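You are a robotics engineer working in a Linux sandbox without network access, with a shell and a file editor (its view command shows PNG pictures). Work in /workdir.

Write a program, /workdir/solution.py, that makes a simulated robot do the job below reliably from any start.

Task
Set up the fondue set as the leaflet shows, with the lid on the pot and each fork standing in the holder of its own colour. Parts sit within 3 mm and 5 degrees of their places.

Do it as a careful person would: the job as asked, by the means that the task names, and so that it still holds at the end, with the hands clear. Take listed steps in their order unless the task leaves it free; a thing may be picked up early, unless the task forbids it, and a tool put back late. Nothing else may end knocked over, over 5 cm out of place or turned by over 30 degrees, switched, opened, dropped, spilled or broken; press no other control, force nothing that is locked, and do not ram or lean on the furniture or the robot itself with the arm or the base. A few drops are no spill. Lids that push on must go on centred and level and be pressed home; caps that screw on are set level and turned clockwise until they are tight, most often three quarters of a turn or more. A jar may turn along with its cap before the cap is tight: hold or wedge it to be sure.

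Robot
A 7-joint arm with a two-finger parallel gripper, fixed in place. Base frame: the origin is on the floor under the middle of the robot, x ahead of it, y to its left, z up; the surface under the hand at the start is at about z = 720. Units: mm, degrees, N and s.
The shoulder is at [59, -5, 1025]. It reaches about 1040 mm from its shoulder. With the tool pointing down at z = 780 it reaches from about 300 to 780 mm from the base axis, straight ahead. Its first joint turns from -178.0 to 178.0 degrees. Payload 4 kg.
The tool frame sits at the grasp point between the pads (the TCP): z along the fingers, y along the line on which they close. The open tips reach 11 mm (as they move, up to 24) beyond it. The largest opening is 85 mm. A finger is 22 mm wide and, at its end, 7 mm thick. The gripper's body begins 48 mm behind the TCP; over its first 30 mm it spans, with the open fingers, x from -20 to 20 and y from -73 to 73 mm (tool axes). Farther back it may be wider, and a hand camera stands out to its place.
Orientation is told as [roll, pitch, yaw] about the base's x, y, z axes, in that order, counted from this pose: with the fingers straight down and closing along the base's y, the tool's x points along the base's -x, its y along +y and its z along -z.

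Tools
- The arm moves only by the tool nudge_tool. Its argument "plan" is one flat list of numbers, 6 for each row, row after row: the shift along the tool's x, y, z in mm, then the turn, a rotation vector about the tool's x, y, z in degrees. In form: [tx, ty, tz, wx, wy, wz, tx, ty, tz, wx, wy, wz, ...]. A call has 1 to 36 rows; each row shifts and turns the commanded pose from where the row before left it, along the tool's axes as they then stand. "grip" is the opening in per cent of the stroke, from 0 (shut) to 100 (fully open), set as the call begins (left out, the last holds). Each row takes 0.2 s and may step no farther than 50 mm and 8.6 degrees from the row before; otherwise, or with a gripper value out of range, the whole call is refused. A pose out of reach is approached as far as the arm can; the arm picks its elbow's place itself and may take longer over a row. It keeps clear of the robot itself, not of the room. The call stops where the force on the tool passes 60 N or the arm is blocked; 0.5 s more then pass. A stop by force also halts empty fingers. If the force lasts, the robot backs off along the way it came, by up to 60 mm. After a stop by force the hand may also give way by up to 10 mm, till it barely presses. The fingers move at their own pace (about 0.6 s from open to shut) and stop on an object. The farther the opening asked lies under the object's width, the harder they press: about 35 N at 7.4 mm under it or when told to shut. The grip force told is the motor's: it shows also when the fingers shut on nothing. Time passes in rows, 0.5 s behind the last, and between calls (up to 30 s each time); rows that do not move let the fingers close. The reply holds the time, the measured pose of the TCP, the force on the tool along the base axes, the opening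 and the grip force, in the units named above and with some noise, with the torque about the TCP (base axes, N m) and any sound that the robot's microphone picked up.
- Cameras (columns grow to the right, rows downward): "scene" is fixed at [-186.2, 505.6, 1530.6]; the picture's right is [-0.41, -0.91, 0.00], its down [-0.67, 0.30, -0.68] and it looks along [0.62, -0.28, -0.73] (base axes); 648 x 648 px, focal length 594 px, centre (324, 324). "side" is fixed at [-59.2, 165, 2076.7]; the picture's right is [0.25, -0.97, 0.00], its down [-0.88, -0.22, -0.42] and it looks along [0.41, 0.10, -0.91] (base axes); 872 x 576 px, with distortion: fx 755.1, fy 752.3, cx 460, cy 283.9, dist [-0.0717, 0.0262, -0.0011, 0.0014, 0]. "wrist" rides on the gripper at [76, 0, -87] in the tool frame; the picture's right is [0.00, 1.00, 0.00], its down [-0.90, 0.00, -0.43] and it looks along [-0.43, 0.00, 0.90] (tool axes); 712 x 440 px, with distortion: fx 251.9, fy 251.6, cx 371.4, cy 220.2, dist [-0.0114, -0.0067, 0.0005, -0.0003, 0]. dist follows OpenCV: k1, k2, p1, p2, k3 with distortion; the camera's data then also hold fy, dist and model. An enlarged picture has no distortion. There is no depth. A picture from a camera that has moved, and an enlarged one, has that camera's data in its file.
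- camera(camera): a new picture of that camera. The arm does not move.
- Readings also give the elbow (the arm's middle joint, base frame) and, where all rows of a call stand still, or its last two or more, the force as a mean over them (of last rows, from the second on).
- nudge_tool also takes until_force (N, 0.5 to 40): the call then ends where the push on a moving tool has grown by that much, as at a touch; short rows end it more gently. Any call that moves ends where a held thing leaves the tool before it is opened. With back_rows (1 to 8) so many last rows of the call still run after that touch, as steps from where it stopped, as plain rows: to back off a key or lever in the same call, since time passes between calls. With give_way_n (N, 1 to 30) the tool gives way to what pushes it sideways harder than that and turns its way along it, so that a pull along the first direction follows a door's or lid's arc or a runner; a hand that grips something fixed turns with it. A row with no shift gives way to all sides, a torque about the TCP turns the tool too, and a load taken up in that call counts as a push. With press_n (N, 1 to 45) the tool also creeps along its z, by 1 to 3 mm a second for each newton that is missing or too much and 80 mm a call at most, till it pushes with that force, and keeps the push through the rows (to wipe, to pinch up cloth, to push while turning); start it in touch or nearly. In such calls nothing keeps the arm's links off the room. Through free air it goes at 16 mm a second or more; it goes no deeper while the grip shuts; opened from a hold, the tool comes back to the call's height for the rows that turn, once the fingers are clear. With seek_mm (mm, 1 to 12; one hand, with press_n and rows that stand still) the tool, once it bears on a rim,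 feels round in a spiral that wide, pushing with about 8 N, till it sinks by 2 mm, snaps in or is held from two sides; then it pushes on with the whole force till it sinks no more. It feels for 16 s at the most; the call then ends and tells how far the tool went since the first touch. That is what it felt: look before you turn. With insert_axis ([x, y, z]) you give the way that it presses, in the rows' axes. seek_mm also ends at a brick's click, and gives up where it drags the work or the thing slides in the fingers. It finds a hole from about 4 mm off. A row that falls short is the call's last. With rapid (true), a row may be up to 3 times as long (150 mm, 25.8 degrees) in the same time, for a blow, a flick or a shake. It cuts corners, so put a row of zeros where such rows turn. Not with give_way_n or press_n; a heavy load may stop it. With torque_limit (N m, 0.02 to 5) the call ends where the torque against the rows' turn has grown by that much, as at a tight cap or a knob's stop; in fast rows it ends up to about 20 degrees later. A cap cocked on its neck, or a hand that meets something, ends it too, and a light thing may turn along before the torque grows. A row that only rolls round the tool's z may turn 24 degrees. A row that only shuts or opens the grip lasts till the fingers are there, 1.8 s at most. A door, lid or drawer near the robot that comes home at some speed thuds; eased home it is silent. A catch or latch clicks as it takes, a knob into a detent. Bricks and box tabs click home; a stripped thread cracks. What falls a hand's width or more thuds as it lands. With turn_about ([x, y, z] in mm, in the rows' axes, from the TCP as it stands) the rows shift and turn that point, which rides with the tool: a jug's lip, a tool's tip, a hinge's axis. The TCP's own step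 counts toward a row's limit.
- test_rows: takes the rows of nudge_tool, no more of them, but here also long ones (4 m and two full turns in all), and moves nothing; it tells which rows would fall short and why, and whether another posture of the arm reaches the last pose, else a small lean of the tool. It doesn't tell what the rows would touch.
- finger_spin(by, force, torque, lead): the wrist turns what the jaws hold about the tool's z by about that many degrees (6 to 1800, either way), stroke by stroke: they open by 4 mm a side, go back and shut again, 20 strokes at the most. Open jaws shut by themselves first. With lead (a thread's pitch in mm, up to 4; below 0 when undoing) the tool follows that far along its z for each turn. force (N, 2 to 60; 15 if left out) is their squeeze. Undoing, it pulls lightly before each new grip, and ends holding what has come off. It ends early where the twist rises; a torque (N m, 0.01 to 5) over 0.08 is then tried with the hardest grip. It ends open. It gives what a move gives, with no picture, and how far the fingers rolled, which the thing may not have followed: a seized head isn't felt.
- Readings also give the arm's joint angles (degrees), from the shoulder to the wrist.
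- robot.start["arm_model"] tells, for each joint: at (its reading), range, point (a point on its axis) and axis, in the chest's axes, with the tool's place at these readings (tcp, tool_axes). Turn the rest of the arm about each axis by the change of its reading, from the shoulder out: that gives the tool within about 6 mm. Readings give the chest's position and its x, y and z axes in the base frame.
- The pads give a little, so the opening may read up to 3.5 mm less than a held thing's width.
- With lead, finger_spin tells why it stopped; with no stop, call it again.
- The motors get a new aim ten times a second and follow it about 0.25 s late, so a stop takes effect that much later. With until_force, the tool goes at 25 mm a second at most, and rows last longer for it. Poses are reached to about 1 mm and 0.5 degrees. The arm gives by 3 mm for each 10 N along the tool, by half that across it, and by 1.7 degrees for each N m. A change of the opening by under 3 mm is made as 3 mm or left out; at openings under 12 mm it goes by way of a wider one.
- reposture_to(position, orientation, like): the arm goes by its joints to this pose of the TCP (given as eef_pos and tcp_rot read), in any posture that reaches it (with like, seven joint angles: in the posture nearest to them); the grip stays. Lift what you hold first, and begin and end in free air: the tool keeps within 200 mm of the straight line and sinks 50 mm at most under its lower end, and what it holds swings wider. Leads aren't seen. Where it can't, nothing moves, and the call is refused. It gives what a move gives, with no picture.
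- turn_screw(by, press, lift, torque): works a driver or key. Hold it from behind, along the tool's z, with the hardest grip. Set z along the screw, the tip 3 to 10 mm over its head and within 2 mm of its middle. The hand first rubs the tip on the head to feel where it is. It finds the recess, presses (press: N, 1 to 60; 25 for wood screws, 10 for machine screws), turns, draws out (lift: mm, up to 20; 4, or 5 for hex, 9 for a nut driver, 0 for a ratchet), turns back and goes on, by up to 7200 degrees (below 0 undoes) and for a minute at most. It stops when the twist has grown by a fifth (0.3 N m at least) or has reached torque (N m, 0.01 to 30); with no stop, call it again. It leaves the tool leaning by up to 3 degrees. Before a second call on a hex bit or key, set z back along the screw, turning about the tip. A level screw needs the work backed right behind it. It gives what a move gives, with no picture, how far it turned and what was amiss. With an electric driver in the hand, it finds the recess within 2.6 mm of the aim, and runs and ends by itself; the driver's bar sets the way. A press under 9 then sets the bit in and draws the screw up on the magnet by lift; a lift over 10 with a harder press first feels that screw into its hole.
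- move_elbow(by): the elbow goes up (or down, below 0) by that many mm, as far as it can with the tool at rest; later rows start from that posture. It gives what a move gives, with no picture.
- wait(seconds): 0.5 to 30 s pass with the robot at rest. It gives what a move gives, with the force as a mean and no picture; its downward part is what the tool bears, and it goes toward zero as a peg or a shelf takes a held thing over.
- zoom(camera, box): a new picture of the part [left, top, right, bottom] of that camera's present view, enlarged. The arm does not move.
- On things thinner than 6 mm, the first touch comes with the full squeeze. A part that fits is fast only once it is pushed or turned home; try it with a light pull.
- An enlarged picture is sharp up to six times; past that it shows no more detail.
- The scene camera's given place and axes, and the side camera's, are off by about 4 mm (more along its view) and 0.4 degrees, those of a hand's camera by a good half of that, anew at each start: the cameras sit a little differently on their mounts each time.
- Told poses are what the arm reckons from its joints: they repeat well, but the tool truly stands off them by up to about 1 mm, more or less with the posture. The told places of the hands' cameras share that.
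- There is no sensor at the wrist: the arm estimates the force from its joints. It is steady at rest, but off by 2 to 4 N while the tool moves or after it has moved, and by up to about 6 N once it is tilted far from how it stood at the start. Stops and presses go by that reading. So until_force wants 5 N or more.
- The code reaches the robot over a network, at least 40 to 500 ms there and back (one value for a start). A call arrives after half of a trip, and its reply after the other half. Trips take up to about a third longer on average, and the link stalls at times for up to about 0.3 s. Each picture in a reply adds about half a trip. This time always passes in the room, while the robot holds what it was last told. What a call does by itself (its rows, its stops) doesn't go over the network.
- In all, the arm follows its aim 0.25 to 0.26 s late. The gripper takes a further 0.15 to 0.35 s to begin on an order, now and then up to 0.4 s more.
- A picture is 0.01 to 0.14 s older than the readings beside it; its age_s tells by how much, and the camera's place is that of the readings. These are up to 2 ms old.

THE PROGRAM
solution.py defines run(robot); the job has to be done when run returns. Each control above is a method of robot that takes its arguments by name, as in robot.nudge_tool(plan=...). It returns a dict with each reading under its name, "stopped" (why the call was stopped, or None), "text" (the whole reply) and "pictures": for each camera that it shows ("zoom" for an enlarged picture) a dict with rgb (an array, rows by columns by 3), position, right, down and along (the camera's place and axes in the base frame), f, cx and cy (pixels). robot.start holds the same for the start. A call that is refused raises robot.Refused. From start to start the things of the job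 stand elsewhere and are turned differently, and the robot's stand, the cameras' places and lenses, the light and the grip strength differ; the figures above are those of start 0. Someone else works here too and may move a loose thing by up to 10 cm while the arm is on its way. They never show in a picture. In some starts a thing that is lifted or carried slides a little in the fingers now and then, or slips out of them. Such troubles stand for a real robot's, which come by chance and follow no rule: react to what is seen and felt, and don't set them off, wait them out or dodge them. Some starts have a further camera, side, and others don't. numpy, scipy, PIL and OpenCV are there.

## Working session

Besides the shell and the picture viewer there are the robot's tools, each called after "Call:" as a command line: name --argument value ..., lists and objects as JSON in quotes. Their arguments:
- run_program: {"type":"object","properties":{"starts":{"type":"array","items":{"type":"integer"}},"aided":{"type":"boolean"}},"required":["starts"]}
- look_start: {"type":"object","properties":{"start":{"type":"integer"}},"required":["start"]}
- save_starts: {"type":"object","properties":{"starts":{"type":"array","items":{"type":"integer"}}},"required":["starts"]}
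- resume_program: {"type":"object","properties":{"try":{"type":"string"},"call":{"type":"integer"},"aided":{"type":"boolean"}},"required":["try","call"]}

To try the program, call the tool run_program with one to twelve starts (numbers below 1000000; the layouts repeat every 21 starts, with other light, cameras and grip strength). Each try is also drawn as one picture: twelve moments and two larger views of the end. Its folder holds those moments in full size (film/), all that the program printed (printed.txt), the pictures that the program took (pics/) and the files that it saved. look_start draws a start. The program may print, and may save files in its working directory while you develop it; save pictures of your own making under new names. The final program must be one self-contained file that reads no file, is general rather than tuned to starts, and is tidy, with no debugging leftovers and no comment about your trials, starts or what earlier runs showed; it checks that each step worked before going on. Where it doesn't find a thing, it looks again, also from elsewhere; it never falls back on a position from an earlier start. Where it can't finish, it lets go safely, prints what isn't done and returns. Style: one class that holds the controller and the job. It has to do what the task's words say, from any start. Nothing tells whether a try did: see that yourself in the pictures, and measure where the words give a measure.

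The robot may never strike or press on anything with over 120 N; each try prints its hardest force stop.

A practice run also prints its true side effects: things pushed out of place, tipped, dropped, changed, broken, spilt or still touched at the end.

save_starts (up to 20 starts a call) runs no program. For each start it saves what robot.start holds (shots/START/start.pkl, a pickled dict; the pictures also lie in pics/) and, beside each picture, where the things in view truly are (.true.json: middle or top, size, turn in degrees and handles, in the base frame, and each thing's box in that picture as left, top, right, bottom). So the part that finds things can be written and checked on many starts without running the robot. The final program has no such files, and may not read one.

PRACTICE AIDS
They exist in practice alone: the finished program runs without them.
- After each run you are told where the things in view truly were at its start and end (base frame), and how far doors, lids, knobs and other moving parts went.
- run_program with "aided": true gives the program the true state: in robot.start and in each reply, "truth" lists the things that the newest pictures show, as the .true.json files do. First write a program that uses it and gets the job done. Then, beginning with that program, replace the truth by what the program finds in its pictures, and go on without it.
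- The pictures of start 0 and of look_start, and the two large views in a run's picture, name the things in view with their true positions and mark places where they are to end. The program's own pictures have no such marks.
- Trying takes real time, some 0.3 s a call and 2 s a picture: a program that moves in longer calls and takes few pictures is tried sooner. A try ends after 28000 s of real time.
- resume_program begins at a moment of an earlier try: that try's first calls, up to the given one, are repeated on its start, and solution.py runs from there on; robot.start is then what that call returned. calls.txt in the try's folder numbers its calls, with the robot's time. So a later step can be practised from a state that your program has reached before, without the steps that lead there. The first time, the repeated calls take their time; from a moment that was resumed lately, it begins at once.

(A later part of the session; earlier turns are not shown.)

```bash
cd /workdir && sed -n 1,520p src/d_job.py
```

```text
# ---------------------------------------------------------------- the arm's ways

CRUISE = TABLE + 235
ROOMY = 25.0
HOPELESS = -1000.0
DETOUR = -70.0
ASLANT = 12.0


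def azimuth(position):
    return bearing(position - SHOULDER)


def distance_out(position):
    return norm((position - SHOULDER)[:2])


def polar(angle, distance, height):
    return np.r_[(SHOULDER + distance * heading(angle))[:2], height]


def wrist_of(tool):
    return apply(tool, [0, 0, -WRIST_LENGTH]) - SHOULDER


def twist_of(tool):
    """The wrist's roll from the middle of its range, where the camera is on the far side."""
    return wrap(yaw_of(tool @ FINGERS_DOWN) + 180 - azimuth(tool[:3, 3]))


def posture(tool, radius):
    """The angles of shoulder, elbow and wrist, with the elbow up and the wrist that far out.

    The wrist's angle is below zero when the fingers point farther out than the forearm.
    """
    wrist = wrist_of(tool)
    span = np.clip(np.hypot(radius, wrist[2]), 150, UPPER_ARM + FOREARM - 1)
    elbow = np.arccos((span ** 2 - UPPER_ARM ** 2 - FOREARM ** 2) / (2 * UPPER_ARM * FOREARM))
    forearm = np.arctan2(radius, wrist[2]) + np.arctan2(UPPER_ARM * np.sin(elbow), FOREARM + UPPER_ARM * np.cos(elbow))
    out, up = tool[:2, 2] @ unit(wrist[:2]), tool[2, 2]
    bend = np.arccos(np.clip(out * np.sin(forearm) + up * np.cos(forearm), -1, 1))
    return np.degrees([forearm - elbow, elbow, np.copysign(bend, out * np.cos(forearm) - up * np.sin(forearm))])


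def bend_of(tool):
    return posture(tool, norm(wrist_of(tool)[:2]))[2]


def leeway(tool):
    """The least and the greatest shift away from the robot with which the arm reaches the pose in that posture."""
    radii = np.arange(150.0, UPPER_ARM + FOREARM, 2.0)
    shoulder, elbow, bend = posture(tool, radii)
    possible = (shoulder > 8) & (elbow > 14) & (elbow < 142) & (bend > 8) & (bend < 112)
    shifts = radii[possible] - norm(wrist_of(tool)[:2])
    return (shifts[0], shifts[-1]) if len(shifts) else (0.0, 0.0)


def in_reach(tool):
    least, most = leeway(tool)
    return shift(*np.clip(0, least + 3, most - 3) * heading(bearing(wrist_of(tool)))) @ tool


def strain(tool):
    """How awkward the pose is for the arm."""
    if tool[2, 2] > -0.3:
        return -HOPELESS
    twist, (least, most) = abs(twist_of(tool)), leeway(tool)
    if min(-least, most) < 2:
        return -HOPELESS
    return (0.25 * angle_between(tool[:3, 2], -UP) + 0.01 * twist + 0.4 * max(twist - 155, 0)
            + max(20 - bend_of(tool), 0) + 0.2 * max(30 - min(-least, most), 0))


def close_to(tool, goal, distance, angle):
    error = step_of(inv(tool) @ goal)
    return norm(error[:3]) < distance and norm(error[3:]) < angle


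def line(start, end, pace, turning=8):
    """Poses on the straight way, no farther apart than pace and turning."""
    step = step_of(inv(start) @ end)
    count = int(max(1, np.ceil(norm(step[:3]) / pace), np.ceil(norm(step[3:]) / turning)))
    return [start @ motion(step * (k + 1) / count) for k in range(count)]


def densely(path):
    return path[:1] + [pose for start, end in zip(path, path[1:]) for pose in line(start, end, 8, 4)]


def arc(start, end, roll, bulge):
    """Poses on the way round the robot, bulging toward it, the wrist rolling by roll."""
    ends = [np.array([azimuth(pose[:3, 3]), distance_out(pose[:3, 3]), pose[2, 3]]) for pose in (start, end)]
    change = np.r_[wrap(ends[1][0] - ends[0][0]), (ends[1] - ends[0])[1:]]
    yaw, spin = yaw_of(start @ FINGERS_DOWN), roll + change[0]
    first, last = inv(level(start[:3, 3], yaw)) @ start, inv(level(end[:3, 3], yaw + spin)) @ end
    lean = step_of(inv(first) @ last)
    length = norm(end[:3, 3] - start[:3, 3]) + 2 * abs(bulge)
    count = int(max(1, np.ceil(length / 25), np.ceil((abs(spin) + norm(lean)) / 7.5)))
    return [level(polar(*(ends[0] + share * change - [0, bulge * np.sin(np.pi * share), 0])), yaw + share * spin)
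            @ first @ motion(share * lean) for share in np.arange(1, count + 1) / count]


def viewpoint(target, twist=0.0, lean=0.0, height=CRUISE):
    """The tool's pose at that height from which the camera sees the target past the fingers."""
    tool = hand_pose(height * UP, azimuth(target) - 180 + twist, lean)
    eye, ray = apply(tool, MOUNT[:3, 3]), tool[:3, :3] @ [-0.15, 0, 1]
    return shift(*(target - eye - ray * (target[2] - eye[2]) / ray[2])) @ tool


def gap(obstacles, cloud, tools):
    """The room that the cloud, riding on the tool, has at each of those poses."""
    points = np.array([apply(tool, cloud) for tool in tools])
    return np.minimum(obstacles.query(points, distance_upper_bound=ROOMY)[0].min(1), ROOMY)


def is_clear(obstacles, cloud, tools):
    """Whether the cloud has room all along the way; next to a narrow end it needs less."""
    rooms, places = gap(obstacles, cloud, tools), np.array(tools)[:, :3, 3]
    allowed = [rooms[end] - 1 + 0.15 * norm(places - places[end], axis=1) for end in (0, -1)]
    return np.all(rooms > np.clip(np.minimum(*allowed), 5, 14))


def middle_of(name, pose):
    cloud = thing_cloud(name)
    return apply(pose, (cloud.min(0) + cloud.max(0)) / 2)


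def lowest(name, pose):
    return apply(pose, thing_cloud(name))[:, 2].min()


def spins(name, pose):
    """The poses in which a part fits where it fits in that pose."""
    return [pose @ turn("z", spin) for spin in range(0, 360, HANDLING[kind_of(name)].spin)]


def sits(name, pose, seat):
    """Whether a part is in its seat; a fork may lean as far as its holder lets it."""
    offset, spin = inv(seat) @ pose, HANDLING[kind_of(name)].spin
    twisted = abs(wrap(yaw_of(offset), spin)) if spin > 30 else 0.0
    return norm(offset[:3, 3]) < 3 and max(tilt_of(offset), twisted) < (7 if kind_of(name) == "fork" else 5)


# ---------------------------------------------------------------- the job


class FondueSetter:
    def __init__(self, robot):
        self.robot, self.reading = robot, robot.start
        self.mount, self.lens = MOUNT, lens_of(robot.start["pictures"]["wrist"])
        self.table_colour = None
        self.poses, self.homes, self.seats, self.done, self.unreached = {}, {}, dict(SEATS), [], []
        self.held, self.grasp, self.first_hold, self.hold = None, None, None, None

    # ------------------------------------------------------------ moving

    def tool(self):
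        return shift(*self.reading["eef_pos"]) @ turn("xyz", self.reading["tcp_rot"]) @ FINGERS_DOWN

    def width(self):
        return self.reading["grip_width"]

    def move(self, path, pace=45.0, **options):
        """Moves the tool through the poses. Returns whether it got through, with no stop and in reach."""
        while path:
            poses = [self.tool()]
            for pose in path:
                poses += line(poses[-1], pose, pace)
            poses, path = poses[:36], poses[36:]
            rows = [step_of(inv(a) @ b) for a, b in zip(poses, poses[1:])] + [np.zeros(6)]
            self.reading = self.robot.nudge_tool(plan=np.ravel(rows).tolist(), **options)
            if self.reading["stopped"] or not close_to(self.tool(), poses[-1], 7, 3):
                self.log("   STOP" if self.reading["stopped"] else "   SHORT", (self.reading["stopped"] or "".join(l[48:] for l in self.reading["text"].splitlines() if "out of reach" in l))[:70], self.reading["eef_pos"], self.reading["ft_force"] if self.reading["stopped"] else self.reading["joint angles"], self.width())  # DEV
                return False
        return True

    def settle(self, goal):
        """Takes out what is left of the way to the goal."""
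        if not close_to(self.tool(), goal, 1.2, 0.6):
            self.move([goal], 15)

    def grip(self, opening):
        self.reading = self.robot.nudge_tool(plan=[0.0] * 6, grip=100 * min(opening / FULL_OPENING, 1))

    def obstacles(self, skipped=None, floor=0.0):
        """The surfaces of all things but the skipped one, as far as they rise over the floor."""
        points = np.vstack([SHOULDER, *[apply(pose, thing_cloud(name)) for name, pose in self.poses.items()
                                        if name != skipped]])
        return cKDTree(points[points[:, 2] > floor], balanced_tree=False, compact_nodes=False)

    def load(self):
        """The hand and what it holds, as points in the tool's frame."""
        hand = hand_cloud(round(self.width()))
        return np.vstack([hand, apply(self.hold, thing_cloud(self.held))]) if self.held else hand

    def roll_to(self, goal):
        """By how much the wrist rolls on its way to the goal, within its range."""
        joint = self.reading["joint angles"][6]
        return twist_of(goal) - joint - wrap(twist_of(self.tool()) - joint)

    def route(self, goal):
        """The lowest way up, round and down to the goal that keeps clear of all things, and the room on it."""
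        start, cloud, obstacles = self.tool(), self.load(), self.obstacles(self.held)
        hang = max(tool[2, 3] - apply(tool, cloud)[:, 2].min() for tool in (start, goal))
        heights = np.arange(min(TABLE + 40 + hang if self.held else CRUISE, TABLE + 400), TABLE + 420, 20)
        for height, bulge in product(heights, (0, -30, 30, -60, 60, 80, -100, 100) if self.held else (0,)):
            first, last = (raised(tool, max(height - tool[2, 3], 0)) for tool in (start, goal))
            over = [in_reach(tool) for tool in [first, *arc(first, last, self.roll_to(goal), bulge)]]
            if is_clear(obstacles, cloud, over[::4] + over[-1:]) and is_clear(obstacles, cloud, densely(over)):
                break
        self.log("   way", self.held, round(height - hang - TABLE), bulge) if self.held else 0  # DEV
        path = [in_reach(tool) for tool in line(start, first, 30)[:-1] + over + line(last, goal, 30)[:-1]] + [goal]
        return path, gap(obstacles, cloud, densely([start, *path])).min()

    def travel(self, goal):
        """Goes to the goal clear of all things, by feel where it is tight. Returns whether the tool got there."""
        for attempt in range(3):
            if attempt == 2 or self.contorted() and not self.held:
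                self.unfold(azimuth(self.tool()[:3, 3]))
            path, room = self.route(goal)
            self.log("   TIGHT route", room) if room < 3 else 0  # DEV
            if self.move(path, **({"until_force": 14} if room < 3 else {})):
                print(self.robot.n, self.reading["joint angles"], np.round(posture(goal, norm(wrist_of(goal)[:2]))), file=open("joints.txt", "a"))  # DEV
                return True
            if self.reading["stopped"]:
                break
        if not self.held or self.holding():
            self.unreached.append(goal)
        return False

    def contorted(self):
        joints = self.reading["joint angles"]
        return abs(joints[2]) > 80 or abs(joints[4]) > 125 or joints[5] < -5

    def unfold(self, angle):
        """Brings the arm into its working posture, high over the table."""
        self.log("   UNFOLD", self.reading["joint angles"])  # DEV
        if self.contorted():
            with suppress(self.robot.Refused):
                self.reading = self.robot.move_elbow(by=200)
        for height in (TABLE + 300, TABLE + 400):
            if self.tool()[2, 3] < height:
                self.move([in_reach(raised(self.tool(), height - self.tool()[2, 3]))])
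        if self.tool()[2, 3] > TABLE + 290:
            with suppress(self.robot.Refused):
                self.reading = self.robot.reposture_to(position=polar(angle, 460, TABLE + 400).tolist(),
                                                       orientation=[0, 0, wrap(angle - 180)],
                                                       like=[angle, 20, 0, 70, 0, 90, 0])

    # ------------------------------------------------------------ looking

    def look(self, points=None):
        """A picture of the hand's camera, enlarged to the points."""
        box = self.frame_round(points) if points is not None else None
        reply = self.robot.zoom(camera="wrist", box=box) if box else self.robot.camera(camera="wrist")
        picture = reply["pictures"]["zoom" if box else "wrist"]
        tool = told_camera(picture) @ inv(MOUNT)
        tool[:3, 3] = self.reading["eef_pos"]
        view = view_of(picture, tool @ self.mount, [(hand_solids(round(self.width())), tool)])
        view.tool = tool
        self.seen(reply, view, picture)  # DEV
        if self.table_colour is None:
            self.table_colour = table_colour(view)
        return balance(view, self.table_colour)

    def frame_round(self, points):
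        pixels, inside = project(SimpleNamespace(camera=self.tool() @ self.mount, **self.lens), points)
        if not inside.any():
            return None
        size = self.lens["size"]
        low, high = pixels[inside].min(0) - 18, pixels[inside].max(0) + 18
        half = size / 2 * np.clip(np.max((high - low) / size), 1 / 6, 1)
        centre = np.clip((low + high) / 2, half, size - half)
        return [int(round(value)) for value in (*(centre - half), *(centre + half))]

    def look_at(self, *names):
        return self.look(np.vstack([apply(self.poses[name], thing_cloud(name)) for name in names]))

    def others(self, *names):
        return [(SOLIDS[name], pose) for name, pose in self.poses.items() if name not in (*names, "leaflet")]

    def face(self, target, offset=(0, 0), twist=0.0, height=CRUISE):
        """Goes to a pose from which the camera sees the target, the tool standing aside by the offset."""
        obstacles, cloud = self.obstacles(), self.load()
        wishes = [viewpoint(target, twist, lean, height + rise) @ shift(*offset)
                  for rise in (0, 50, 110) for lean in (0, 15, -15, 30, -30)]
        goals = [in_reach(wish) for wish in wishes]
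        ratings = gap(obstacles, cloud, goals) - 0.1 * norm(np.subtract(goals, wishes)[:, :3, 3], axis=1)
        self.travel(goals[np.round(ratings).argmax()])

    def views_of(self, names, offsets=((0, -70), (0, 70))):
        """Enlarged pictures of the things from several sides."""
        views = []
        for offset in offsets:
            self.face(middle_of(names[0], self.poses[names[0]]), offset)
            views.append(self.look_at(*names))
        return views

    def refit(self, name, views, slack, reach=6.0, frame=None):
        """Measures a thing anew near where it is thought to be. Returns whether it is seen there."""
        pose, support = fit(name, self.poses[name], views, slack, self.others(name), frame, reach)
        self.log("  fit", name, step_of(inv(self.poses[name]) @ pose), "support", support)  # DEV
        self.draw(name, views, [(name, pose)])  # DEV
        if support > SURE:
            self.poses[name] = pose
        return support > SURE

    # ------------------------------------------------------------ finding the things

    def base_guesses(self):
        """Places where the base may stand: as the fixed cameras show it, then as a sweep of the hand's does."""
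        found = []
        for name, picture in self.robot.start["pictures"].items():
            if name != "wrist":
                view = view_of(picture, told_camera(picture))
                found += search("base", shift(z=TABLE), TABLE + PLATE_TOP, 0, [balance(view, table_colour(view))],
                                (300, 0), 640, 4.0)[:2]
        for score, pose in sorted(found, key=lambda pair: -pair[0]):
            if 300 < distance_out(pose[:3, 3]) < 750:
                yield pose[:3, 3]
        for angle in (0, 40, -40, 80, -80):
            self.travel(in_reach(hand_pose(polar(angle, 430, TABLE + 400), angle - 180, 15)))
            yield search("base", shift(z=TABLE), TABLE + PLATE_TOP, 0, [self.look()],
                         polar(angle, 530, 0), 380, 4.0)[0][1][:3, 3]

    def find_base(self):
        """Finds the base and the colours of its holders, and measures on it how the camera sits on the hand."""
        self.grip(FULL_OPENING)
        for count, place in enumerate(self.base_guesses()):
            if count == 0:
                self.unfold(azimuth(place))
            self.face(place, height=CRUISE + 60)
            self.table_colour = None
            self.look()
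            view = self.look(apply(shift(*place), thing_cloud("base") * 1.2))
            guess = search("base", shift(z=TABLE), TABLE + HOLDER_TOP, 360, [view], place, 170, 1.5)[0][1]
            pose, support = fit("base", guess, [view], [4, 4, 2, 0.4, 0.4, 3], reach=9)
            self.log("base", pose[:3, 3], yaw_of(pose), support)  # DEV
            self.draw("base", [view], [("base", pose)])  # DEV
            if support > SURE:
                break
        else:
            raise RuntimeError("the base is not to be found")
        self.poses["base"] = pose
        views, sightings = [view], [(view.camera, pose)]
        for twist, height in ((135, CRUISE + 50), (45, CRUISE - 15), (-45, CRUISE + 50), (-135, CRUISE - 15)):
            self.face(pose[:3, 3], twist=twist, height=height)
            views.append(self.look_at("base"))
            seen, support = fit("base", pose, views[-1:], [4, 4, 2, 0.4, 0.4, 2], reach=12)
            if support > SURE:
                sightings.append((views[-1].camera, seen))
        correction, self.poses["base"], left = calibrate("base", sightings)
        self.log("calibrated", len(sightings), step_of(correction), self.poses["base"][:3, 3], left)  # DEV
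        self.draw("calib", views, [])  # DEV
        self.mount = self.mount @ correction
        for view in views:
            view.camera = view.tool @ self.mount
        walls = [apply(self.poses["base"] @ at, tube(8.8, 8.9, 20, HOLDER_TOP).skin) for at in HOLDERS]
        for at, tint in zip(HOLDERS, self.tints_of(walls, views, self.others())):
            self.seats[tint + " fork"] = "base", at @ shift(z=PLATE_TOP)

    def tints_of(self, surfaces, views, things):
        """Shares the six tints out among six surfaces."""
        colours = [colours_at(points, views, things) for points in surfaces]
        shares = np.array([[has_tint(seen, tint).sum() / (len(seen) + 1) for tint in FORK_TINTS] for seen in colours])
        chosen = linear_sum_assignment(-shares)
        self.log("tints", [FORK_TINTS[k] for k in chosen[1]], shares[chosen], (shares.sum(1) - shares[chosen]))  # DEV
        return [FORK_TINTS[k] for k in chosen[1]]

    def survey(self, stations=((-36, 5), (-20, 25), (0, 5), (20, 25), (36, 5))):
        """Wide pictures of the table round the base, each at an angle from it and with a lean of the hand."""
        base, views = self.poses["base"][:3, 3], []
        for offset, lean in stations:
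            angle = azimuth(base) + offset
            self.travel(in_reach(hand_pose(polar(angle, distance_out(base) - 100, TABLE + 400), angle - 180, lean)))
            views.append(self.look())
        return views

    def overlaps(self, name, pose):
        centre = middle_of(name, pose)[:2]
        return any(norm(apply(other, thing_cloud(thing))[:, :2] - centre, axis=1).min() < 15
                   or norm(other[:2, 3] - centre) < 60 and thing == "ring"
                   for thing, other in self.poses.items() if thing != name)

    def spot(self, name, views, centre, reach):
        """How well the views bear out the likeliest pose of a thing that stands on the table, and that pose."""
        (face, period), table, options = FACES[name], self.poses["base"][2, 3], [(0.0, None)]
        for score, guess in search(name, shift(z=table), table + face, period, views, centre, reach + 40):
            if norm(guess[:2, 3] - centre[:2]) < reach and not self.overlaps(name, guess) and len(options) < 4:
                pose, support = fit(name, guess, views, [2, 2, 0.05, 0.03, 0.03, 3], self.others(name))
                options.append((np.sqrt(max(score, 0) * support), pose))
        self.log("spot", name, [(round(float(a), 2), np.round(p[:2, 3]).tolist()) for a, p in options[1:]])  # DEV
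        return max(options, key=lambda option: option[0])

    def find_things(self):
        views, base = self.survey(), self.poses["base"][:3, 3]
        for name in ("pot", "lid", "ring", "block", "rack", "tin", "collar", "cup"):
            score, pose = self.spot(name, views, base, 420)
            if score < FAINT + 0.05 and pose is not None:
                score, pose = self.spot(name, self.novel(name, self.views_round(pose[:3, 3])), pose[:3, 3], 130)
            if score < FAINT:
                wider = self.survey(((-60, 15), (-30, -15), (-10, 35), (10, -15), (30, 35), (60, 15)))
                score, pose = self.spot(name, self.novel(name, wider), base, 560)
            if score < FAINT / 2:
                raise RuntimeError(f"the {name} is not to be found")
            self.poses[name] = pose
        self.poses["leaflet"] = search("leaflet", shift(z=TABLE), TABLE + 1, 360, views, base, 560, 4.0)[0][1]
        self.draw("survey", views, list(self.poses.items()))  # DEV
        self.find_legs()
        self.find_forks()
        self.homes = dict(self.poses)

    def find_legs(self):
        rack = self.poses["rack"]
        self.poses.update({name: rack @ pocket for name, pocket in zip(LEGS, POCKETS)})
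        views = self.views_of(["rack", *LEGS])
        rack = fit("rack", rack, views, [3, 3, 0.1, 0.05, 0.05, 2])[0]
        ways = [[fit("leg", way @ pocket @ turn("y", 4), views, [1, 0.7, 0.3, 1.5, 3, 1.5], [(SOLIDS["rack"], rack)])
                 for pocket in POCKETS] for way in (rack, rack @ turn("z", 180))]
        legs = max(ways, key=lambda way: sum(support for _, support in way))
        self.log("legs", np.array([[s for _, s in way] for way in ways]).ravel())  # DEV
        self.poses.update({name: pose for name, (pose, _) in zip(LEGS, legs)}, rack=rack)
        self.draw("legs", views, [(name, self.poses[name]) for name in ("rack", *LEGS)])  # DEV

    def find_forks(self):
        block = self.poses["block"]
        self.poses.update({name: block @ hole @ shift(z=-40) for name, hole in zip(FORKS, BLOCK_HOLES)})
        views = self.views_of(["block", *FORKS], ((0, -110), (0, 0), (0, 110)))
        block = fit("block", block, views, [3, 3, 0.1, 0.05, 0.05, 2])[0]
        forks = [fit("fork", block @ hole @ shift(z=-40), views, [0.7, 0.7, 0.3, 3.5, 3.5, 0.01],
                     [(SOLIDS["block"], block)], block @ hole @ shift(z=-20), 16) for hole in BLOCK_HOLES]
        self.log("forks", np.array([s for _, s in forks]))  # DEV
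        things = [(SOLIDS["fork"], pose) for pose, _ in forks]
        tints = self.tints_of([apply(pose, SOLIDS["fork"][0].skin) for pose, _ in forks], views, things)
        self.poses.update({tint + " fork": pose for tint, (pose, _) in zip(tints, forks)}, block=block)
        self.draw("forks", views, [(name, self.poses[name]) for name in ("block", *FORKS)])  # DEV

    # ------------------------------------------------------------ finding things again

    def shift_with_load(self, name, pose):
        """Takes a thing to stand at a new pose, along with what it carries."""
        change = pose @ inv(self.poses[name])
        carried = {"rack": "leg", "block": "fork"}.get(name)
        for other in self.poses:
            at_home = other in self.homes and norm((self.poses[other] - self.homes[other])[:3, 3]) < 10
            if other in self.done if name == "base" else kind_of(other) == carried and at_home:
                self.poses[other] = change @ self.poses[other]
        for other in self.homes:
            if kind_of(other) == carried:
                self.homes[other] = change @ self.homes[other]
        self.poses[name] = pose

    def views_round(self, place):
        """Pictures of the table round a place."""
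        views, square = [], place + 190 * np.array([[-1, -1, 0], [1, -1, 0], [1, 1, 0], [-1, 1, 0], [0, 0, 0]])
        for offset in ((50, -130), (-90, 0), (50, 130)):
            self.face(place, offset, height=CRUISE + 70)
            views.append(self.look(square))
        return views

    def review(self, views):
        """Follows up the things on the table that are in view, but no longer stand where they did."""
        for name, pose in list(self.poses.items()):
            if name in FACES and name not in ("base", "leaflet", *self.done) and tilt_of(pose) < 5:
                shown = [view for view in views if project(view, apply(pose, thing_cloud(name)))[1].all()]
                if len(shown) > 1 and fit(name, pose, shown, [2, 2, 0.05, 0.03, 0.03, 3], self.others(name))[1] < SURE:
                    score, found = self.spot(name, self.novel(name, views), pose[:3, 3], 130)
                    self.log("review", name, score)  # DEV
                    if score > SURE:
                        turned = wrap(yaw_of(found) - yaw_of(pose), FACES[name][1] or 360)
                        self.shift_with_load(name, level(found[:3, 3], yaw_of(pose) + turned))

    def novel(self, name, views):
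        return [apart_from(view, self.others(name)) for view in views]

    def resting_places(self, name, views, centre, reach):
        """Poses in which a part may have come to rest round the centre."""
        kind, table = kind_of(name), self.poses["base"][2, 3]
        rests = [(rest, face, 360) for rest, face in FALLEN.get(kind, [])]
        rests += [(np.eye(4), *FACES[kind])] if kind in FACES else []
        found = [option for rest, face, period in rests for height in (table, table + 10, table + 28, table + 46)
                 for option in search(name, raised(rest, height), height + face, period, views, centre, reach)[:3]]
        poses = [pose for _, pose in sorted(found, key=lambda option: -option[0])[:12]]
        if kind == "fork":
            handles = rods(name.split()[0], views, self.others(name), np.r_[centre[:2], table], reach)
            poses = poses[:4] + [handle @ shift(z=-130) for handle in handles]
        return poses

    def fit_freely(self, name, guess, views, reach):
        """Fits a part that may lie in any way. Returns how well the views bear it out, and its pose."""
        frame = guess @ shift(*middle_of(name, np.eye(4)))
        spin = 8 if HANDLING[kind_of(name)].spin > 15 else 0.01
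        pose, support = fit(name, guess, views, [5, 5, 5, 8, 8, spin], self.others(name), frame, reach)
        if spin < 1 and tilt_of(pose) > ASLANT:
            pose = pose @ turn("z", bearing(pose[2]))
        pose = raised(pose, max(self.poses["base"][2, 3] - lowest(name, pose), 0))
        return support * min(0.2 + 1.5 * tint_share(name, pose, views, self.others(name)), 1), pose

    def look_closely(self, name, guess):
        """Fits a part near the guess, either way round, to close views from three sides."""
        self.poses[name] = guess
        views = self.novel(name, self.views_of([name], ((20, -80), (-60, 0), (20, 80))))
        pivot = {"leg": shift(10, 0, 49) @ turn("y", 8), "fork": shift(z=130)}.get(kind_of(name))
        flips = [(0, 0)] if pivot is None else [(0, 0), (180, 0)]
        flips += [(0, 180), (180, 180)] if kind_of(name) == "leg" else []
        starts = [guess @ pivot @ turn("xz", flip) @ inv(pivot) if any(flip) else guess for flip in flips]
        options = [self.fit_freely(name, raised(start, rise), views, 14) for start in starts for rise in (0, -10, 10)]
        self.log("  options", np.array([o[0] for o in options]))  # DEV
        merit, self.poses[name] = self.fit_freely(name, max(options, key=lambda option: option[0])[1], views, 4)
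        self.log("  closely", name, merit, middle_of(name, self.poses[name]), self.truly(name))  # DEV
        self.draw("closely " + name, views, [(name, self.poses[name])])  # DEV
        return merit, self.poses.pop(name)

    def find_again(self, name):
        """Looks for a part that is not where it should be: round where it last was, then all over the table."""
        last = self.poses.pop(name)
        place = np.r_[middle_of(name, last)[:2], TABLE]
        self.grip(FULL_OPENING)
        seen, tried, best = self.views_round(place), [], (0.0, None)
        for centre, reach, tries, least in ((place, 210, 3, 0.35), (self.poses["base"][:3, 3], 440, 6, FAINT)):
```

```bash
cd /workdir && sed -n 521,1100p src/d_job.py
```

```text
            least = SURE if name in FORKS else least
            seen += self.survey() if reach > 210 else []
            self.review(seen)
            views = self.novel(name, seen)
            guesses = [last, self.homes[name], self.seat_of(name), *self.resting_places(name, views, centre, reach)]
            options = sorted((self.fit_freely(name, guess, views, 12) for guess in guesses), key=lambda pair: -pair[0])
            self.log("again", name, [(round(float(a), 2), np.round(middle_of(name, p)).astype(int).tolist(), round(tilt_of(p))) for a, p in options[:4]], self.true_places(name))  # DEV
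            self.draw("again " + name, views[-3:], [(name, options[0][1])])  # DEV
            for merit, pose in options:
                middle = middle_of(name, pose)
                untried = all(norm(middle - other) > 20 for other in tried)
                if len(tried) < tries and merit > 0.12 and untried and 260 < distance_out(middle) < 900:
                    tried.append(middle)
                    best = max(best, self.look_closely(name, pose), key=lambda option: option[0])
                if best[0] > SURE + 0.05:
                    break
            if best[0] > least:
                self.poses[name] = best[1]
                return
        raise RuntimeError(f"the {name} is not to be found")

    # ------------------------------------------------------------ choosing grasps

    def seat_of(self, name):
        (carrier, place), base = self.seats[name], self.poses["base"]
        return level([*self.poses[carrier][:2, 3], base[2, 3]], yaw_of(base)) @ place

    def seats_for(self, name):
        """The poses in which a part fits the set, each after what it costs; a leg fits any free socket."""
        if name not in LEGS:
            return [(0, pose) for pose in spins(name, self.seat_of(name))]
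        taken = [self.poses[other] for other in self.done if other in LEGS]
        free = [seat for seat in map(self.seat_of, LEGS) if not any(close_to(seat, pose, 20, 20) for pose in taken)]
        return [(15 * k, seat) for k, seat in enumerate(free)]

    def seated(self, name):
        return any(sits(name, self.poses[name], seat) for _, seat in self.seats_for(name))

    def handiest(self, name, options):
        """Rates how well the hand can work on a part and draw back from it, for each option of cost, pose of the
        part, pose of the tool and opening. Returns the best rating and that option's place in the list.
        """
        floor, standoff = lowest(name, options[0][1]), HANDLING[kind_of(name)].standoff
        obstacles, best = self.obstacles(name, floor + 3), (HOPELESS, 0)
        costs = [cost + strain(tool) for cost, _, tool, _ in options]
        for k in np.argsort(costs):
            if ROOMY - costs[k] <= max(best[0], HOPELESS / 2):
                break
            cloud = hand_cloud(round(options[k][3]))
            tools = [options[k][2] @ shift(z=-standoff * share) for share in (0, 0.3, 0.6, 1)]
            if apply(tools[0], cloud)[:, 2].min() > floor - 1 and strain(tools[-1]) < -HOPELESS:
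                room = gap(obstacles, cloud, tools).min()
                cost = costs[k] + 50 * sum(close_to(tools[-1], goal, 100, 12) for goal in self.unreached)
                best = max(best, (room - 4 * max(8 - room, 0) - cost, k)) if room > 1.5 else best
        return best

    def best_place(self, name, places, hold, width):
        """The handiest of the places for a part that is held so, after its rating."""
        rating, k = self.handiest(name, [(cost, pose, pose @ inv(hold), width + 12) for cost, pose in places])
        return rating, places[k][1]

    def prospects(self, name):
        """For each grasp of a part, how well the hand can bring it into its seat; at worst it takes a detour."""
        seats = self.seats_for(name)
        return [max(self.best_place(name, seats, inv(grasp.pose), grasp.width)[0], DETOUR)
                for grasp in HANDLING[kind_of(name)].grasps]

    def best_grasp(self, name, pose, prospects):
        """The handiest grasp, after its rating, and the opening for it."""
        part = HANDLING[kind_of(name)]
        choices = [(grasp, prospect, grasp.width + margin) for grasp, prospect in zip(part.grasps, prospects)
                   for margin in (part.margin, 9)]
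        rating, k = self.handiest(name, [(grasp.cost - prospect + part.margin + grasp.width - opening, pose,
                                          pose @ grasp.pose, opening) for grasp, prospect, opening in choices])
        return rating, choices[k][0], choices[k][2]

    def spare_pose(self, name):
        """A free pose in which to put the held part down, so as to take it up in a better way."""
        kind, table, prospects = kind_of(name), self.poses["base"][2, 3], self.prospects(name)
        homes = [self.homes[name] @ turn("z", spin) for spin in (0, 180)]
        poses = [self.best_place(name, [(0, pose) for pose in spins(name, home)], self.hold, self.grasp.width)[1]
                 for home in homes]
        for other in self.done[:3]:
            place = np.r_[self.homes[other][:2, 3], table]
            poses += [level(place, azimuth(place) + side) @ rest for side in (-120, -80, -40, 40, 80, 120)
                      for rest, _ in FALLEN.get(kind, [])]
        options, obstacles = [(HOPELESS, None)], self.obstacles(name)
        for pose in poses:
            rating = self.best_place(name, [(0, pose)], self.hold, self.grasp.width)[0]
            if tilt_of(pose) > ASLANT:
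                rating -= 4 * (ROOMY - gap(obstacles, thing_cloud(name), [pose])[0])
            if rating > DETOUR:
                options.append((rating / 2 + self.best_grasp(name, pose, prospects)[0], pose))
        self.log("spare", [(round(a), np.round(p[:3, 3]).tolist(), round(tilt_of(p))) for a, p in sorted(options[1:], key=lambda o: -o[0])[:4]])  # DEV
        return max(options, key=lambda option: option[0])[1]

    # ------------------------------------------------------------ handling the parts

    def holding(self):
        """Whether the fingers still hold the part; if so, or if it has just left them, it is noted where."""
        if self.held:
            self.poses[self.held] = self.tool() @ self.hold
            if self.width() < max(self.grasp.width - 6, 2):
                self.held = None
        return self.held is not None

    def pick(self, name, grasp, opening):
        """Grasps a part and lifts it. Returns whether it is in the hand."""
        kind, part, standing = kind_of(name), HANDLING[kind_of(name)], tilt_of(self.poses[name]) < ASLANT
        back = shift(z=-part.standoff)
        tool = self.poses[name] @ grasp.pose  # DEV
        self.log("grasp", name, "twist", twist_of(tool), "lean", tilt_of(tool @ FINGERS_DOWN), "bend", bend_of(tool), "width", grasp.width, "cost", grasp.cost)  # DEV
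        self.grip(opening)
        if not self.travel(self.poses[name] @ grasp.pose @ back):
            return False
        slack, frame = [3, 3, 0.1, 0.1, 0.1, 3], shift(*middle_of(name, self.poses[name]))
        if standing and kind in ("leg", "fork"):
            slack, frame = [1, 1, 0.3, 2, 2, 1.5 if kind == "leg" else 0.01], None
        if not self.refit(name, [self.look_at(name)], slack, 9, frame) and standing:
            return False
        self.log("  ", self.truly(name))  # DEV
        goal = self.poses[name] @ grasp.pose
        self.settle(goal @ back)
        if self.move([goal], 5, until_force=10):
            self.settle(goal)
        elif norm((self.tool() - goal)[:3, 3]) < 4:
            self.move([raised(self.tool(), 1.5)])
        else:
            self.move([self.tool() @ back], 15)
            return False
        self.grip(0)
        self.log("  gripped", self.width(), step_of(inv(goal) @ self.tool()), self.reading["ft_force"], self.reading["grasp_force"])  # DEV
        if abs(self.width() - grasp.width) > 4:
            self.grip(opening)
            self.move([self.tool() @ back], 15)
            return False
        self.held, self.grasp = name, grasp
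        miss = step_of(inv(self.tool()) @ goal) * [1, 0, 1, 0, 1, 0]
        self.first_hold = self.hold = motion(miss) @ inv(grasp.pose)
        way = self.poses[name][:3, 2] * max(part.depth + 4, 20) if standing else 20 * UP
        return self.move([in_reach(shift(*way) @ self.tool())], 8) and self.measure_hold([self.look_at_held()])

    def look_at_held(self):
        points = apply(self.tool() @ self.first_hold, thing_cloud(self.held))
        return self.look(np.vstack([points, points - 25 * UP]))

    def measure_hold(self, views):
        """Measures how the part sits between the fingers. Returns whether they still hold it."""
        for view in views:
            view.camera, view.hand, view.tool = views[-1].camera, views[-1].hand, views[-1].tool
        tool = views[-1].tool
        pose, support = fit_held(self.held, tool @ self.first_hold, views)
        self.log("  hold", "SLID" if support != fit_held.scores[0] else "firm", step_of(inv(tool) @ pose @ inv(self.first_hold)), "foot", (inv(tool) @ pose)[:3, 3] - self.first_hold[:3, 3], fit_held.scores, self.width())  # DEV
        self.poses[self.held] = tool @ self.first_hold  # DEV
        self.draw("held " + self.held, views, [(self.held, pose), ])  # DEV
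        if support > SURE:
            self.hold = inv(tool) @ pose
        self.log("  ", self.truly(self.held))  # DEV
        return self.holding()

    def check_base(self):
        """Measures the base anew from where the hand is, and looks round for it if it is not there."""
        guess, view = self.poses["base"], self.look_at("base")
        pose, support = fit("base", guess, [view], [1, 1, 0.3, 0.05, 0.05, 0.5], self.others("base"), reach=4)
        self.log("  fit base", step_of(inv(guess) @ pose), "support", support)  # DEV
        self.draw("base", [view], [("base", pose)])  # DEV
        if support > SURE:
            return self.shift_with_load("base", pose)
        views, table = self.views_round(guess[:3, 3]), guess[2, 3]
        for _, guess in search("base", shift(z=table), table + HOLDER_TOP, 360, views, guess[:3, 3], 240, 1.5):
            self.shift_with_load("base", guess)
            pose, support = fit("base", guess, views, [4, 4, 0.3, 0.05, 0.05, 3], self.others("base"), reach=9)
            self.log("  BASE again", pose[:3, 3], "support", support)  # DEV
            self.draw("base", views, [("base", pose)])  # DEV
            if support > SURE:
                return self.shift_with_load("base", pose)
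        raise RuntimeError("the base is not to be found")

    def lower(self, goal):
        """Carries the held part to the goal and lowers it in. Returns whether it went home."""
        kind, base = kind_of(self.held), self.poses["base"][:3, 3]
        depth, short = (HANDLING[kind].depth, 2.5) if tilt_of(goal) < ASLANT else (5, 6)
        outward = (goal[:3, 3] - base) * [1, 1, 0]
        aside = shift(*unit(outward) * 60 + 30 * UP) if kind == "leg" else shift(z=12)

        def tool_at(height):
            return raised(goal @ inv(self.hold), height)

        self.log("lower", self.held, "twist", twist_of(tool_at(0)), "lean", tilt_of(tool_at(0) @ FINGERS_DOWN), "bend", bend_of(tool_at(0)))  # DEV
        for attempt in range(3):
            if not self.travel(in_reach(aside @ tool_at(depth + 22))):
                return False
            views = [self.look_at_held()]
            if not (self.move([tool_at(depth + 22)], 20) and self.measure_hold(views + [self.look_at_held()])):
                return False
            if norm(outward) < PLATE_RADIUS:
                on_base = inv(self.poses["base"]) @ goal
                self.check_base()
                goal = self.poses["base"] @ on_base
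                if not close_to(self.tool(), tool_at(depth + 22), 15, 10):
                    continue
            if self.move([tool_at(depth + 6)], 8):
                self.settle(tool_at(depth + 6))
            if not self.holding():
                return False
            self.move([tool_at(-3)], 3, until_force=15 if kind in ("ring", "pot") else 10)
            if attempt == 2 and self.holding() and (self.tool() - tool_at(0))[2, 3] > short:
                self.feel_for_seat(tool_at(-3))
            if not self.holding():
                return False
            height = (self.tool() - tool_at(0))[2, 3]
            self.log("  lowered", step_of(inv(goal) @ self.tool() @ self.hold), self.reading["ft_force"], self.reading["wrist_torque"], self.reading["joint angles"][6])  # DEV
            if height < short and norm((self.tool() - tool_at(0))[:2, 3]) < 5.5:
                return True
            self.log("  NOT HOME")  # DEV
            self.move([raised(self.tool(), depth + 22 - height)], 8)
        return False

    def feel_for_seat(self, goal):
        """Lets a part that bears on a rim feel round for its seat, and pushes it on toward the goal's height."""
        down = -self.tool()[2, :3]
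        self.reading = self.robot.nudge_tool(plan=[0.0] * 12, press_n=10, seek_mm=5, insert_axis=down.tolist())
        self.log("  seek", self.reading["text"][:300])  # DEV
        self.move([raised(self.tool(), min((goal - self.tool())[2, 3], 0))], 3, until_force=8)

    def let_go(self):
        """Lets the part go and draws back. Returns whether it is seen to have stayed there."""
        name, self.held = self.held, None
        self.poses[name] = self.tool() @ self.hold
        self.grip(self.grasp.width + 12)
        self.move([self.tool() @ shift(z=-HANDLING[kind_of(name)].standoff)], 12)
        if tilt_of(self.poses[name]) > ASLANT:
            merit, self.poses[name] = self.look_closely(name, self.poses[name])
            return merit > FAINT
        return self.check_placed(name, [self.look_at(name)])

    def check_placed(self, name, views):
        lean = {"fork": 3, "leg": 1.5}.get(kind_of(name), 0.7)
        return self.refit(name, views, [0.6, 0.6, 0.3, lean, lean, 1.5], 12)

    def put_aside(self):
        """Puts the held part down where it is safe, if the fingers still hold it."""
        pose = self.spare_pose(self.held) if self.holding() else None
        if pose is not None and self.lower(pose):
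            return
        if self.holding():
            self.move([raised(self.tool(), TABLE - lowest(self.held, self.poses[self.held]))], 4, until_force=8)

    def install(self, name):
        """Brings a part into its seat, from wherever it is or comes to be."""
        self.unreached = []
        for _ in range(7):
            if self.seated(name):
                break
            self.checkpoint(name)  # DEV
            part, upright = HANDLING[kind_of(name)], tilt_of(self.poses[name]) < ASLANT
            prospects = [0] * len(part.grasps) if upright and part.spin <= 30 else self.prospects(name)
            rating, grasp, opening = self.best_grasp(name, self.poses[name], prospects)
            if rating == HOPELESS:
                raise RuntimeError(f"the {name} lies where the fingers cannot get at it")
            if self.pick(name, grasp, opening):
                rating, goal = self.best_place(name, self.seats_for(name), self.hold, grasp.width)
                if not (rating > DETOUR and self.lower(goal)):
                    self.put_aside()
            if not (self.holding() and self.let_go()):
                self.log("LOST", name, self.tool()[:3, 3])  # DEV
                self.checkpoint(name, "lost")  # DEV
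                self.find_again(name)
            self.log("placed" if self.seated(name) else "UNSEATED", name, min((step_of(inv(s) @ self.poses[name]) for _, s in self.seats_for(name)), key=norm), self.truly(name))  # DEV
        if not self.seated(name):
            raise RuntimeError(f"the {name} could not be put in its place")
        self.done.append(name)

    # ------------------------------------------------------------ the whole job

    def look_over(self):
        """Looks at the finished set, and puts back the lid or any fork that has left its place."""
        names = self.done[self.done.index("lid"):]
        views = self.views_of(names, ((0, -110), (0, 110)))
        astray = [name for name in names if not (self.check_placed(name, views) and self.seated(name))]
        self.log("ASTRAY" if astray else "all well", astray)  # DEV
        self.done = [name for name in self.done if name not in astray]
        for name in astray:
            self.find_again(name)
            self.install(name)

    def withdraw(self):
        """Puts down what the fingers may still hold, and takes the hand clear."""
        with suppress(RuntimeError):
            self.put_aside()
        if self.holding():
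            self.let_go()
        self.move([in_reach(raised(self.tool(), max(CRUISE + 100 - self.tool()[2, 3], 0)))])

    def place_forks(self):
        """Takes the forks nearest to the base first, which frees the way of the others."""
        for name in sorted(FORKS, key=lambda fork: norm((self.poses[fork] - self.poses["base"])[:3, 3])):
            try:
                self.install(name)
            except RuntimeError as trouble:
                print(f"Going on, though {trouble}.")
                self.log("STOPPED", trouble)  # DEV
                self.withdraw()

    def run(self):
        try:
            self.find_base()
            self.find_things()
            for name in SEATS:
                self.install(name)
            self.place_forks()
            self.look_over()
        except (RuntimeError, self.robot.Refused) as trouble:
            print(f"Stopped: {trouble}.")
            self.log("STOPPED", trouble)  # DEV
        self.withdraw()
        undone = [name for name in (*SEATS, *FORKS) if name not in self.done]
        print("Not in place: " + ", ".join(undone) + "." if undone else "The fondue set is set up.")


def run(robot):
    FondueSetter(robot).run()
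```

```bash
cd /workdir && cat dev.py devhooks.py ev.sh lg.sh build.py sub.py; grep -n "collar" runs/027_start37/log.txt | cut -c1-200 | head -60
```

```text
import glob,json,pickle,time,sys,cv2,numpy as np
exec(''.join(open(f).read() for f in sorted(glob.glob('src/[abc]_*.py'))))
np.set_printoptions(precision=2,suppress=True,linewidth=160)
def truth(s):
    T={}
    for t in max((json.load(open(f))['things'] for f in glob.glob(f'shots/{s}/pics/*.true.json')),key=len): T.setdefault(t['name'],[]).append(t)
    return T
def oldview(f,mount=MOUNT,opening=85):
    d=pickle.load(open(f,'rb')); p=d['pic']; tool=told_camera(p)@inv(MOUNT); tool[:3,3]=d['pos']
    v=view_of(p,tool@mount,[(hand_solids(opening),tool)]); v.tool=tool; return v
def overlay(v,items,others=(),sc=1):
    im=(255*(v.rgb/255.)**0.7).astype(np.uint8); im=cv2.resize(im,None,fx=sc,fy=sc,interpolation=cv2.INTER_CUBIC)
    for kind,T in items:
        P,_,w=visible_edges(SOLIDS[kind] if isinstance(kind,str) else kind,T,v.camera[:3,3],[*others,*v.hand] if isinstance(kind,str) else [])
        px,ok=project(v,P)
        for u,ww in zip(px[ok],w[ok]): cv2.circle(im,tuple(int(round(((c+.5)*sc-.5)*16)) for c in u),9,(255,0,255) if ww>.9 else (0,255,0),-1,cv2.LINE_AA,4)
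    return im
def show(f,ims,cols=2):
    h=max(i.shape[0] for i in ims); w=max(i.shape[1] for i in ims); rows=(len(ims)+cols-1)//cols
    M=np.zeros((rows*h,cols*w,3),np.uint8)
    for k,i in enumerate(ims):
        r,c=divmod(k,cols); M[r*h:r*h+i.shape[0],c*w:c*w+i.shape[1]]=i
    cv2.imwrite(f,M[...,::-1])
def load(f):
    d=pickle.load(open(f,'rb')); p=dict(d['picture']); p['rgb']=cv2.imdecode(p['rgb'],1)
    v=view_of(p,d['camera'],[(hand_solids(round(d['width'])),d['tool'])]); v.tool=d['tool']; v.d=d; v.width=d['width']
    return balance(v,d['table'])
def pics(run,*pats):
    return [f for p in pats for f in sorted(glob.glob(f'runs/{run}*/d{p}.pkl'))]
def sheet(files,cols=3,crop=None,sc=1.,out='v/a.png',raw=False):
    ims=[]
    for f in files:
        im=(255*(load(f).rgb/255.)**0.7).astype(np.uint8) if raw else cv2.imread(f[:-4]+'.jpg')[...,::-1].copy()
        if crop: im=im[:,crop[0]:crop[1]]
        im=cv2.resize(im,None,fx=sc,fy=sc,interpolation=cv2.INTER_AREA if sc<1 else cv2.INTER_CUBIC)
        cv2.putText(im,f.split('/')[-1][:-4],(4,14),0,.45,(255,255,0),1); ims.append(im)
    show(out,ims,cols)
class Counted:
    def __init__(self, robot, n=0):
        self._r, self.n = robot, n
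    def __getattr__(self, k):
        a = getattr(self._r, k)
        if k in ("start", "Refused"):
            return a
        def call(**kw):
            self.n += 1
            return a(**kw)
        return call


class Dev(FondueSetter):
    KEEP = ("mount", "lens", "table_colour", "poses", "homes", "seats", "done", "held", "grasp", "first_hold", "hold", "known")
    def __init__(self, robot):
        self.shots, self.known, self.truth, self.job = 0, {}, [], None
        super().__init__(Counted(robot))

    def log(self, *words):
        print(f"{self.reading['clock']:6.1f} #{self.robot.n}", *[np.round(w, 2) if isinstance(w, (float, np.ndarray, np.floating)) else w for w in words], file=open("log.txt", "a"))

    def checkpoint(self, name, tag="try"):
        self.job = name
        pickle.dump({k: getattr(self, k) for k in self.KEEP} | dict(job=name, extra={k: v for k, v in vars(self).items() if k.startswith("last_")}), open(f"state_{self.robot.n}_{tag}_{name.replace(' ', '_')}.pkl", "wb"))

    def draw(self, tag, views, items):
        for view in views:
            self.shots += 1
            im = (255 * (view.rgb / 255.) ** 0.7).astype(np.uint8)
            for name, pose in items:
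                points = visible_edges(SOLIDS[name], pose, view.camera[:3, 3], view.hand)[0]
                pixels, inside = project(view, points)
                for u in pixels[inside]:
                    cv2.circle(im, tuple(int(round(c * 16)) for c in u), 8, (255, 0, 255), -1, cv2.LINE_AA, 4)
            stem = f"d{self.shots:03d}_{tag.replace(' ', '_')}"
            cv2.imwrite(stem + ".jpg", im[..., ::-1])
            pickle.dump(dict(picture={**view.picture, 'rgb': cv2.imencode('.png', view.rgb)[1]}, camera=view.camera, tool=view.tool, width=view.width, items=items, poses=dict(self.poses), table=self.table_colour, truth=view.truth), open(stem + ".pkl", "wb"))

    def word(self, name):
        return name.split()[0] + " fondue fork" if kind_of(name) == "fork" else kind_of(name)

    def truly(self, name):
        rows = [t for t in self.truth if t["name"].endswith(self.word(name))]
        if rows and name in self.poses:
            pose = self.tool() @ self.hold if name == self.held else self.poses[name]
            mid = apply(pose, [0, -8.9, 5]) if name == "ring" else middle_of(name, pose)
            mid = middle_of(name, pose) if name != "ring" else min((apply(pose @ turn("z", a), [0, -8.9, 5]) for a in (0, 120, 240)), key=lambda p: norm(p - rows[0]["centre"]))
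            t = min(rows, key=lambda t: norm(t["centre"] - mid))
            off = t['centre'] - mid
            local = f" in tool {np.round(off @ self.tool()[:3, :3], 1)}" if name == self.held else ""
            return f"TRUE-mine {np.round(off, 1)}{local} tilt {t['tilt']}/{tilt_of(pose):.1f}" + (" OFF" if norm(off) > 4 else "")
        return ""

    def true_places(self, name):
        return [(t["centre"], t["tilt"]) for t in self.truth if t["name"].endswith(self.word(name))]

    def seen(self, reply, view, picture):
        view.picture, view.width = picture, self.width()
        view.truth = self.truth = reply.get("truth", [])
        for t in self.truth:
            old = self.known.setdefault(t["name"], [])
            if all(norm(np.subtract(t["centre"], c)) > 3 for c in old):
                mine = self.job and t["name"].endswith(self.word(self.job)) and (self.held or getattr(self, "just", 0))
                if len(old) >= (3 if "leg" in t["name"] else 1) and not mine:
                    self.log("   MOVED", t["name"], old[-1], "->", t["centre"], "tilt", t["tilt"], "job", self.job, "tcp", self.reading["eef_pos"])
                old.append(t["centre"])

    def let_go(self):
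        self.just = 1
        try:
            return super().let_go()
        finally:
            self.just = 0


def resumed(robot, path, cls=Dev):
    """A controller with the state of an earlier try."""
    state = pickle.loads(path)
    robot.start["pictures"] = robot.camera(camera="wrist")["pictures"]
    j = cls(robot)
    vars(j).update(state.pop("extra", {}))
    vars(j).update(state)
    j.robot.n = CALL + 1
    j.reading = j.robot.wait(seconds=0.5)
    return j


def run(robot):
    Dev(robot).run()
#!/bin/bash
# notable events of a run
for d in $(ls -d runs/$1*); do echo "== $d $(grep -c ' placed ' $d/log.txt) placed"; grep -E "${2:-MOVED|SLID|LOST|STOP|SHORT|route|OFF|UNSURE|NOT HOME}" $d/log.txt | sed 's/  */ /g' | cut -c1-${3:-170}; done
#!/bin/bash
cat $(ls -d runs/${1:-0}* | tail -1)/log.txt | sed 's/  */ /g' | grep -vE "${2:-XXXX}" | cut -c1-${3:-190}
import glob,sys
s=''.join(open(f).read() for f in sorted(glob.glob('src/[a-z]_*.py')))
if 'final' in sys.argv: s=''.join(l for l in s.splitlines(True) if not l.rstrip().endswith('# DEV'))
else:
    s=s.replace('UP = np.array','np.set_printoptions(precision=2, suppress=True, linewidth=200)\nUP = np.array',1)
    s+='\n\n'+open('devhooks.py').read()
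for a in sys.argv[1:]:
    if a.endswith('.py'): s+='\n\n'+open(a).read()
    if a.endswith('.pkl'):
        call=int(a.split('/')[-1].split('_')[1]); s+=f'\n\nCALL = {call}\nSTATE = {open(a,"rb").read()!r}\n'; print('resume',a.split('/')[-2],call)
compile(s,'solution.py','exec'); open('solution.py','w').write(s); print(len(s.splitlines()),'lines')
def sub(f,a,b):
    s=open(f).read(); assert s.count(a)==1,(f,a[:60],s.count(a)); open(f,'w').write(s.replace(a,b))
def between(f,a,b,new):
    s=open(f).read(); i=s.index(a); j=s.index(b,i); open(f,'w').write(s[:i]+new+s[j:])
g,m,v,j='src/a_geometry.py','src/b_models.py','src/c_vision.py','src/d_job.py'
11:  47.9 #25 spot collar [(0.38, [495.0, 24.0])]
60: 187.1 #93 grasp collar twist -6.21 lean 0.02 bend 27.76 width 53 cost 0.0
61: 193.6 #96   fit collar [ 1.56 -2.33  0.04  0.01  0.02 -0.11] support 0.7
66: 200.9 #101 lower collar twist -0.7 lean 0.5 bend 38.16
67: 200.9 #101    way collar 40 100
73: 216.7 #111   fit collar [-0.03  0.46 -0.09 -0.04  0.18  3.62] support 0.34
74: 216.7 #111 LOST collar [477.6 244.5 823.7]
75: 227.6 #118 again collar [(0.24, [477, 246, 767], 1), (0.23, [477, 246, 767], 1), (0.13, [476, 246, 766], 0), (0.12, [470, 249, 756], 8)] [([477.0, 245.0, 765.0], 0)]
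77: 239.6 #124   closely collar 0.25 [477.19 246.08 766.04] TRUE-mine [-0.2 -1.1 -1. ] tilt 0/0.8
78: 255.9 #134 again collar [(0.17, [927, -125, 755], 15), (0.15, [477, 247, 767], 3), (0.15, [476, 247, 767], 3), (0.15, [477, 247, 767], 3)] [([477.0, 245.0, 765.0], 0)]
80: 278.0 #140   closely collar 0.08 [ 934.22 -136.41  750.04] TRUE-mine [-457.2  381.4   15. ] tilt 0/13.6 OFF
82: 286.3 #146   closely collar 0.03 [ 901.93 -116.7   769.73] TRUE-mine [-424.9  361.7   -4.7] tilt 0/8.8 OFF
83: 286.3 #146 STOPPED the collar is not to be found
```

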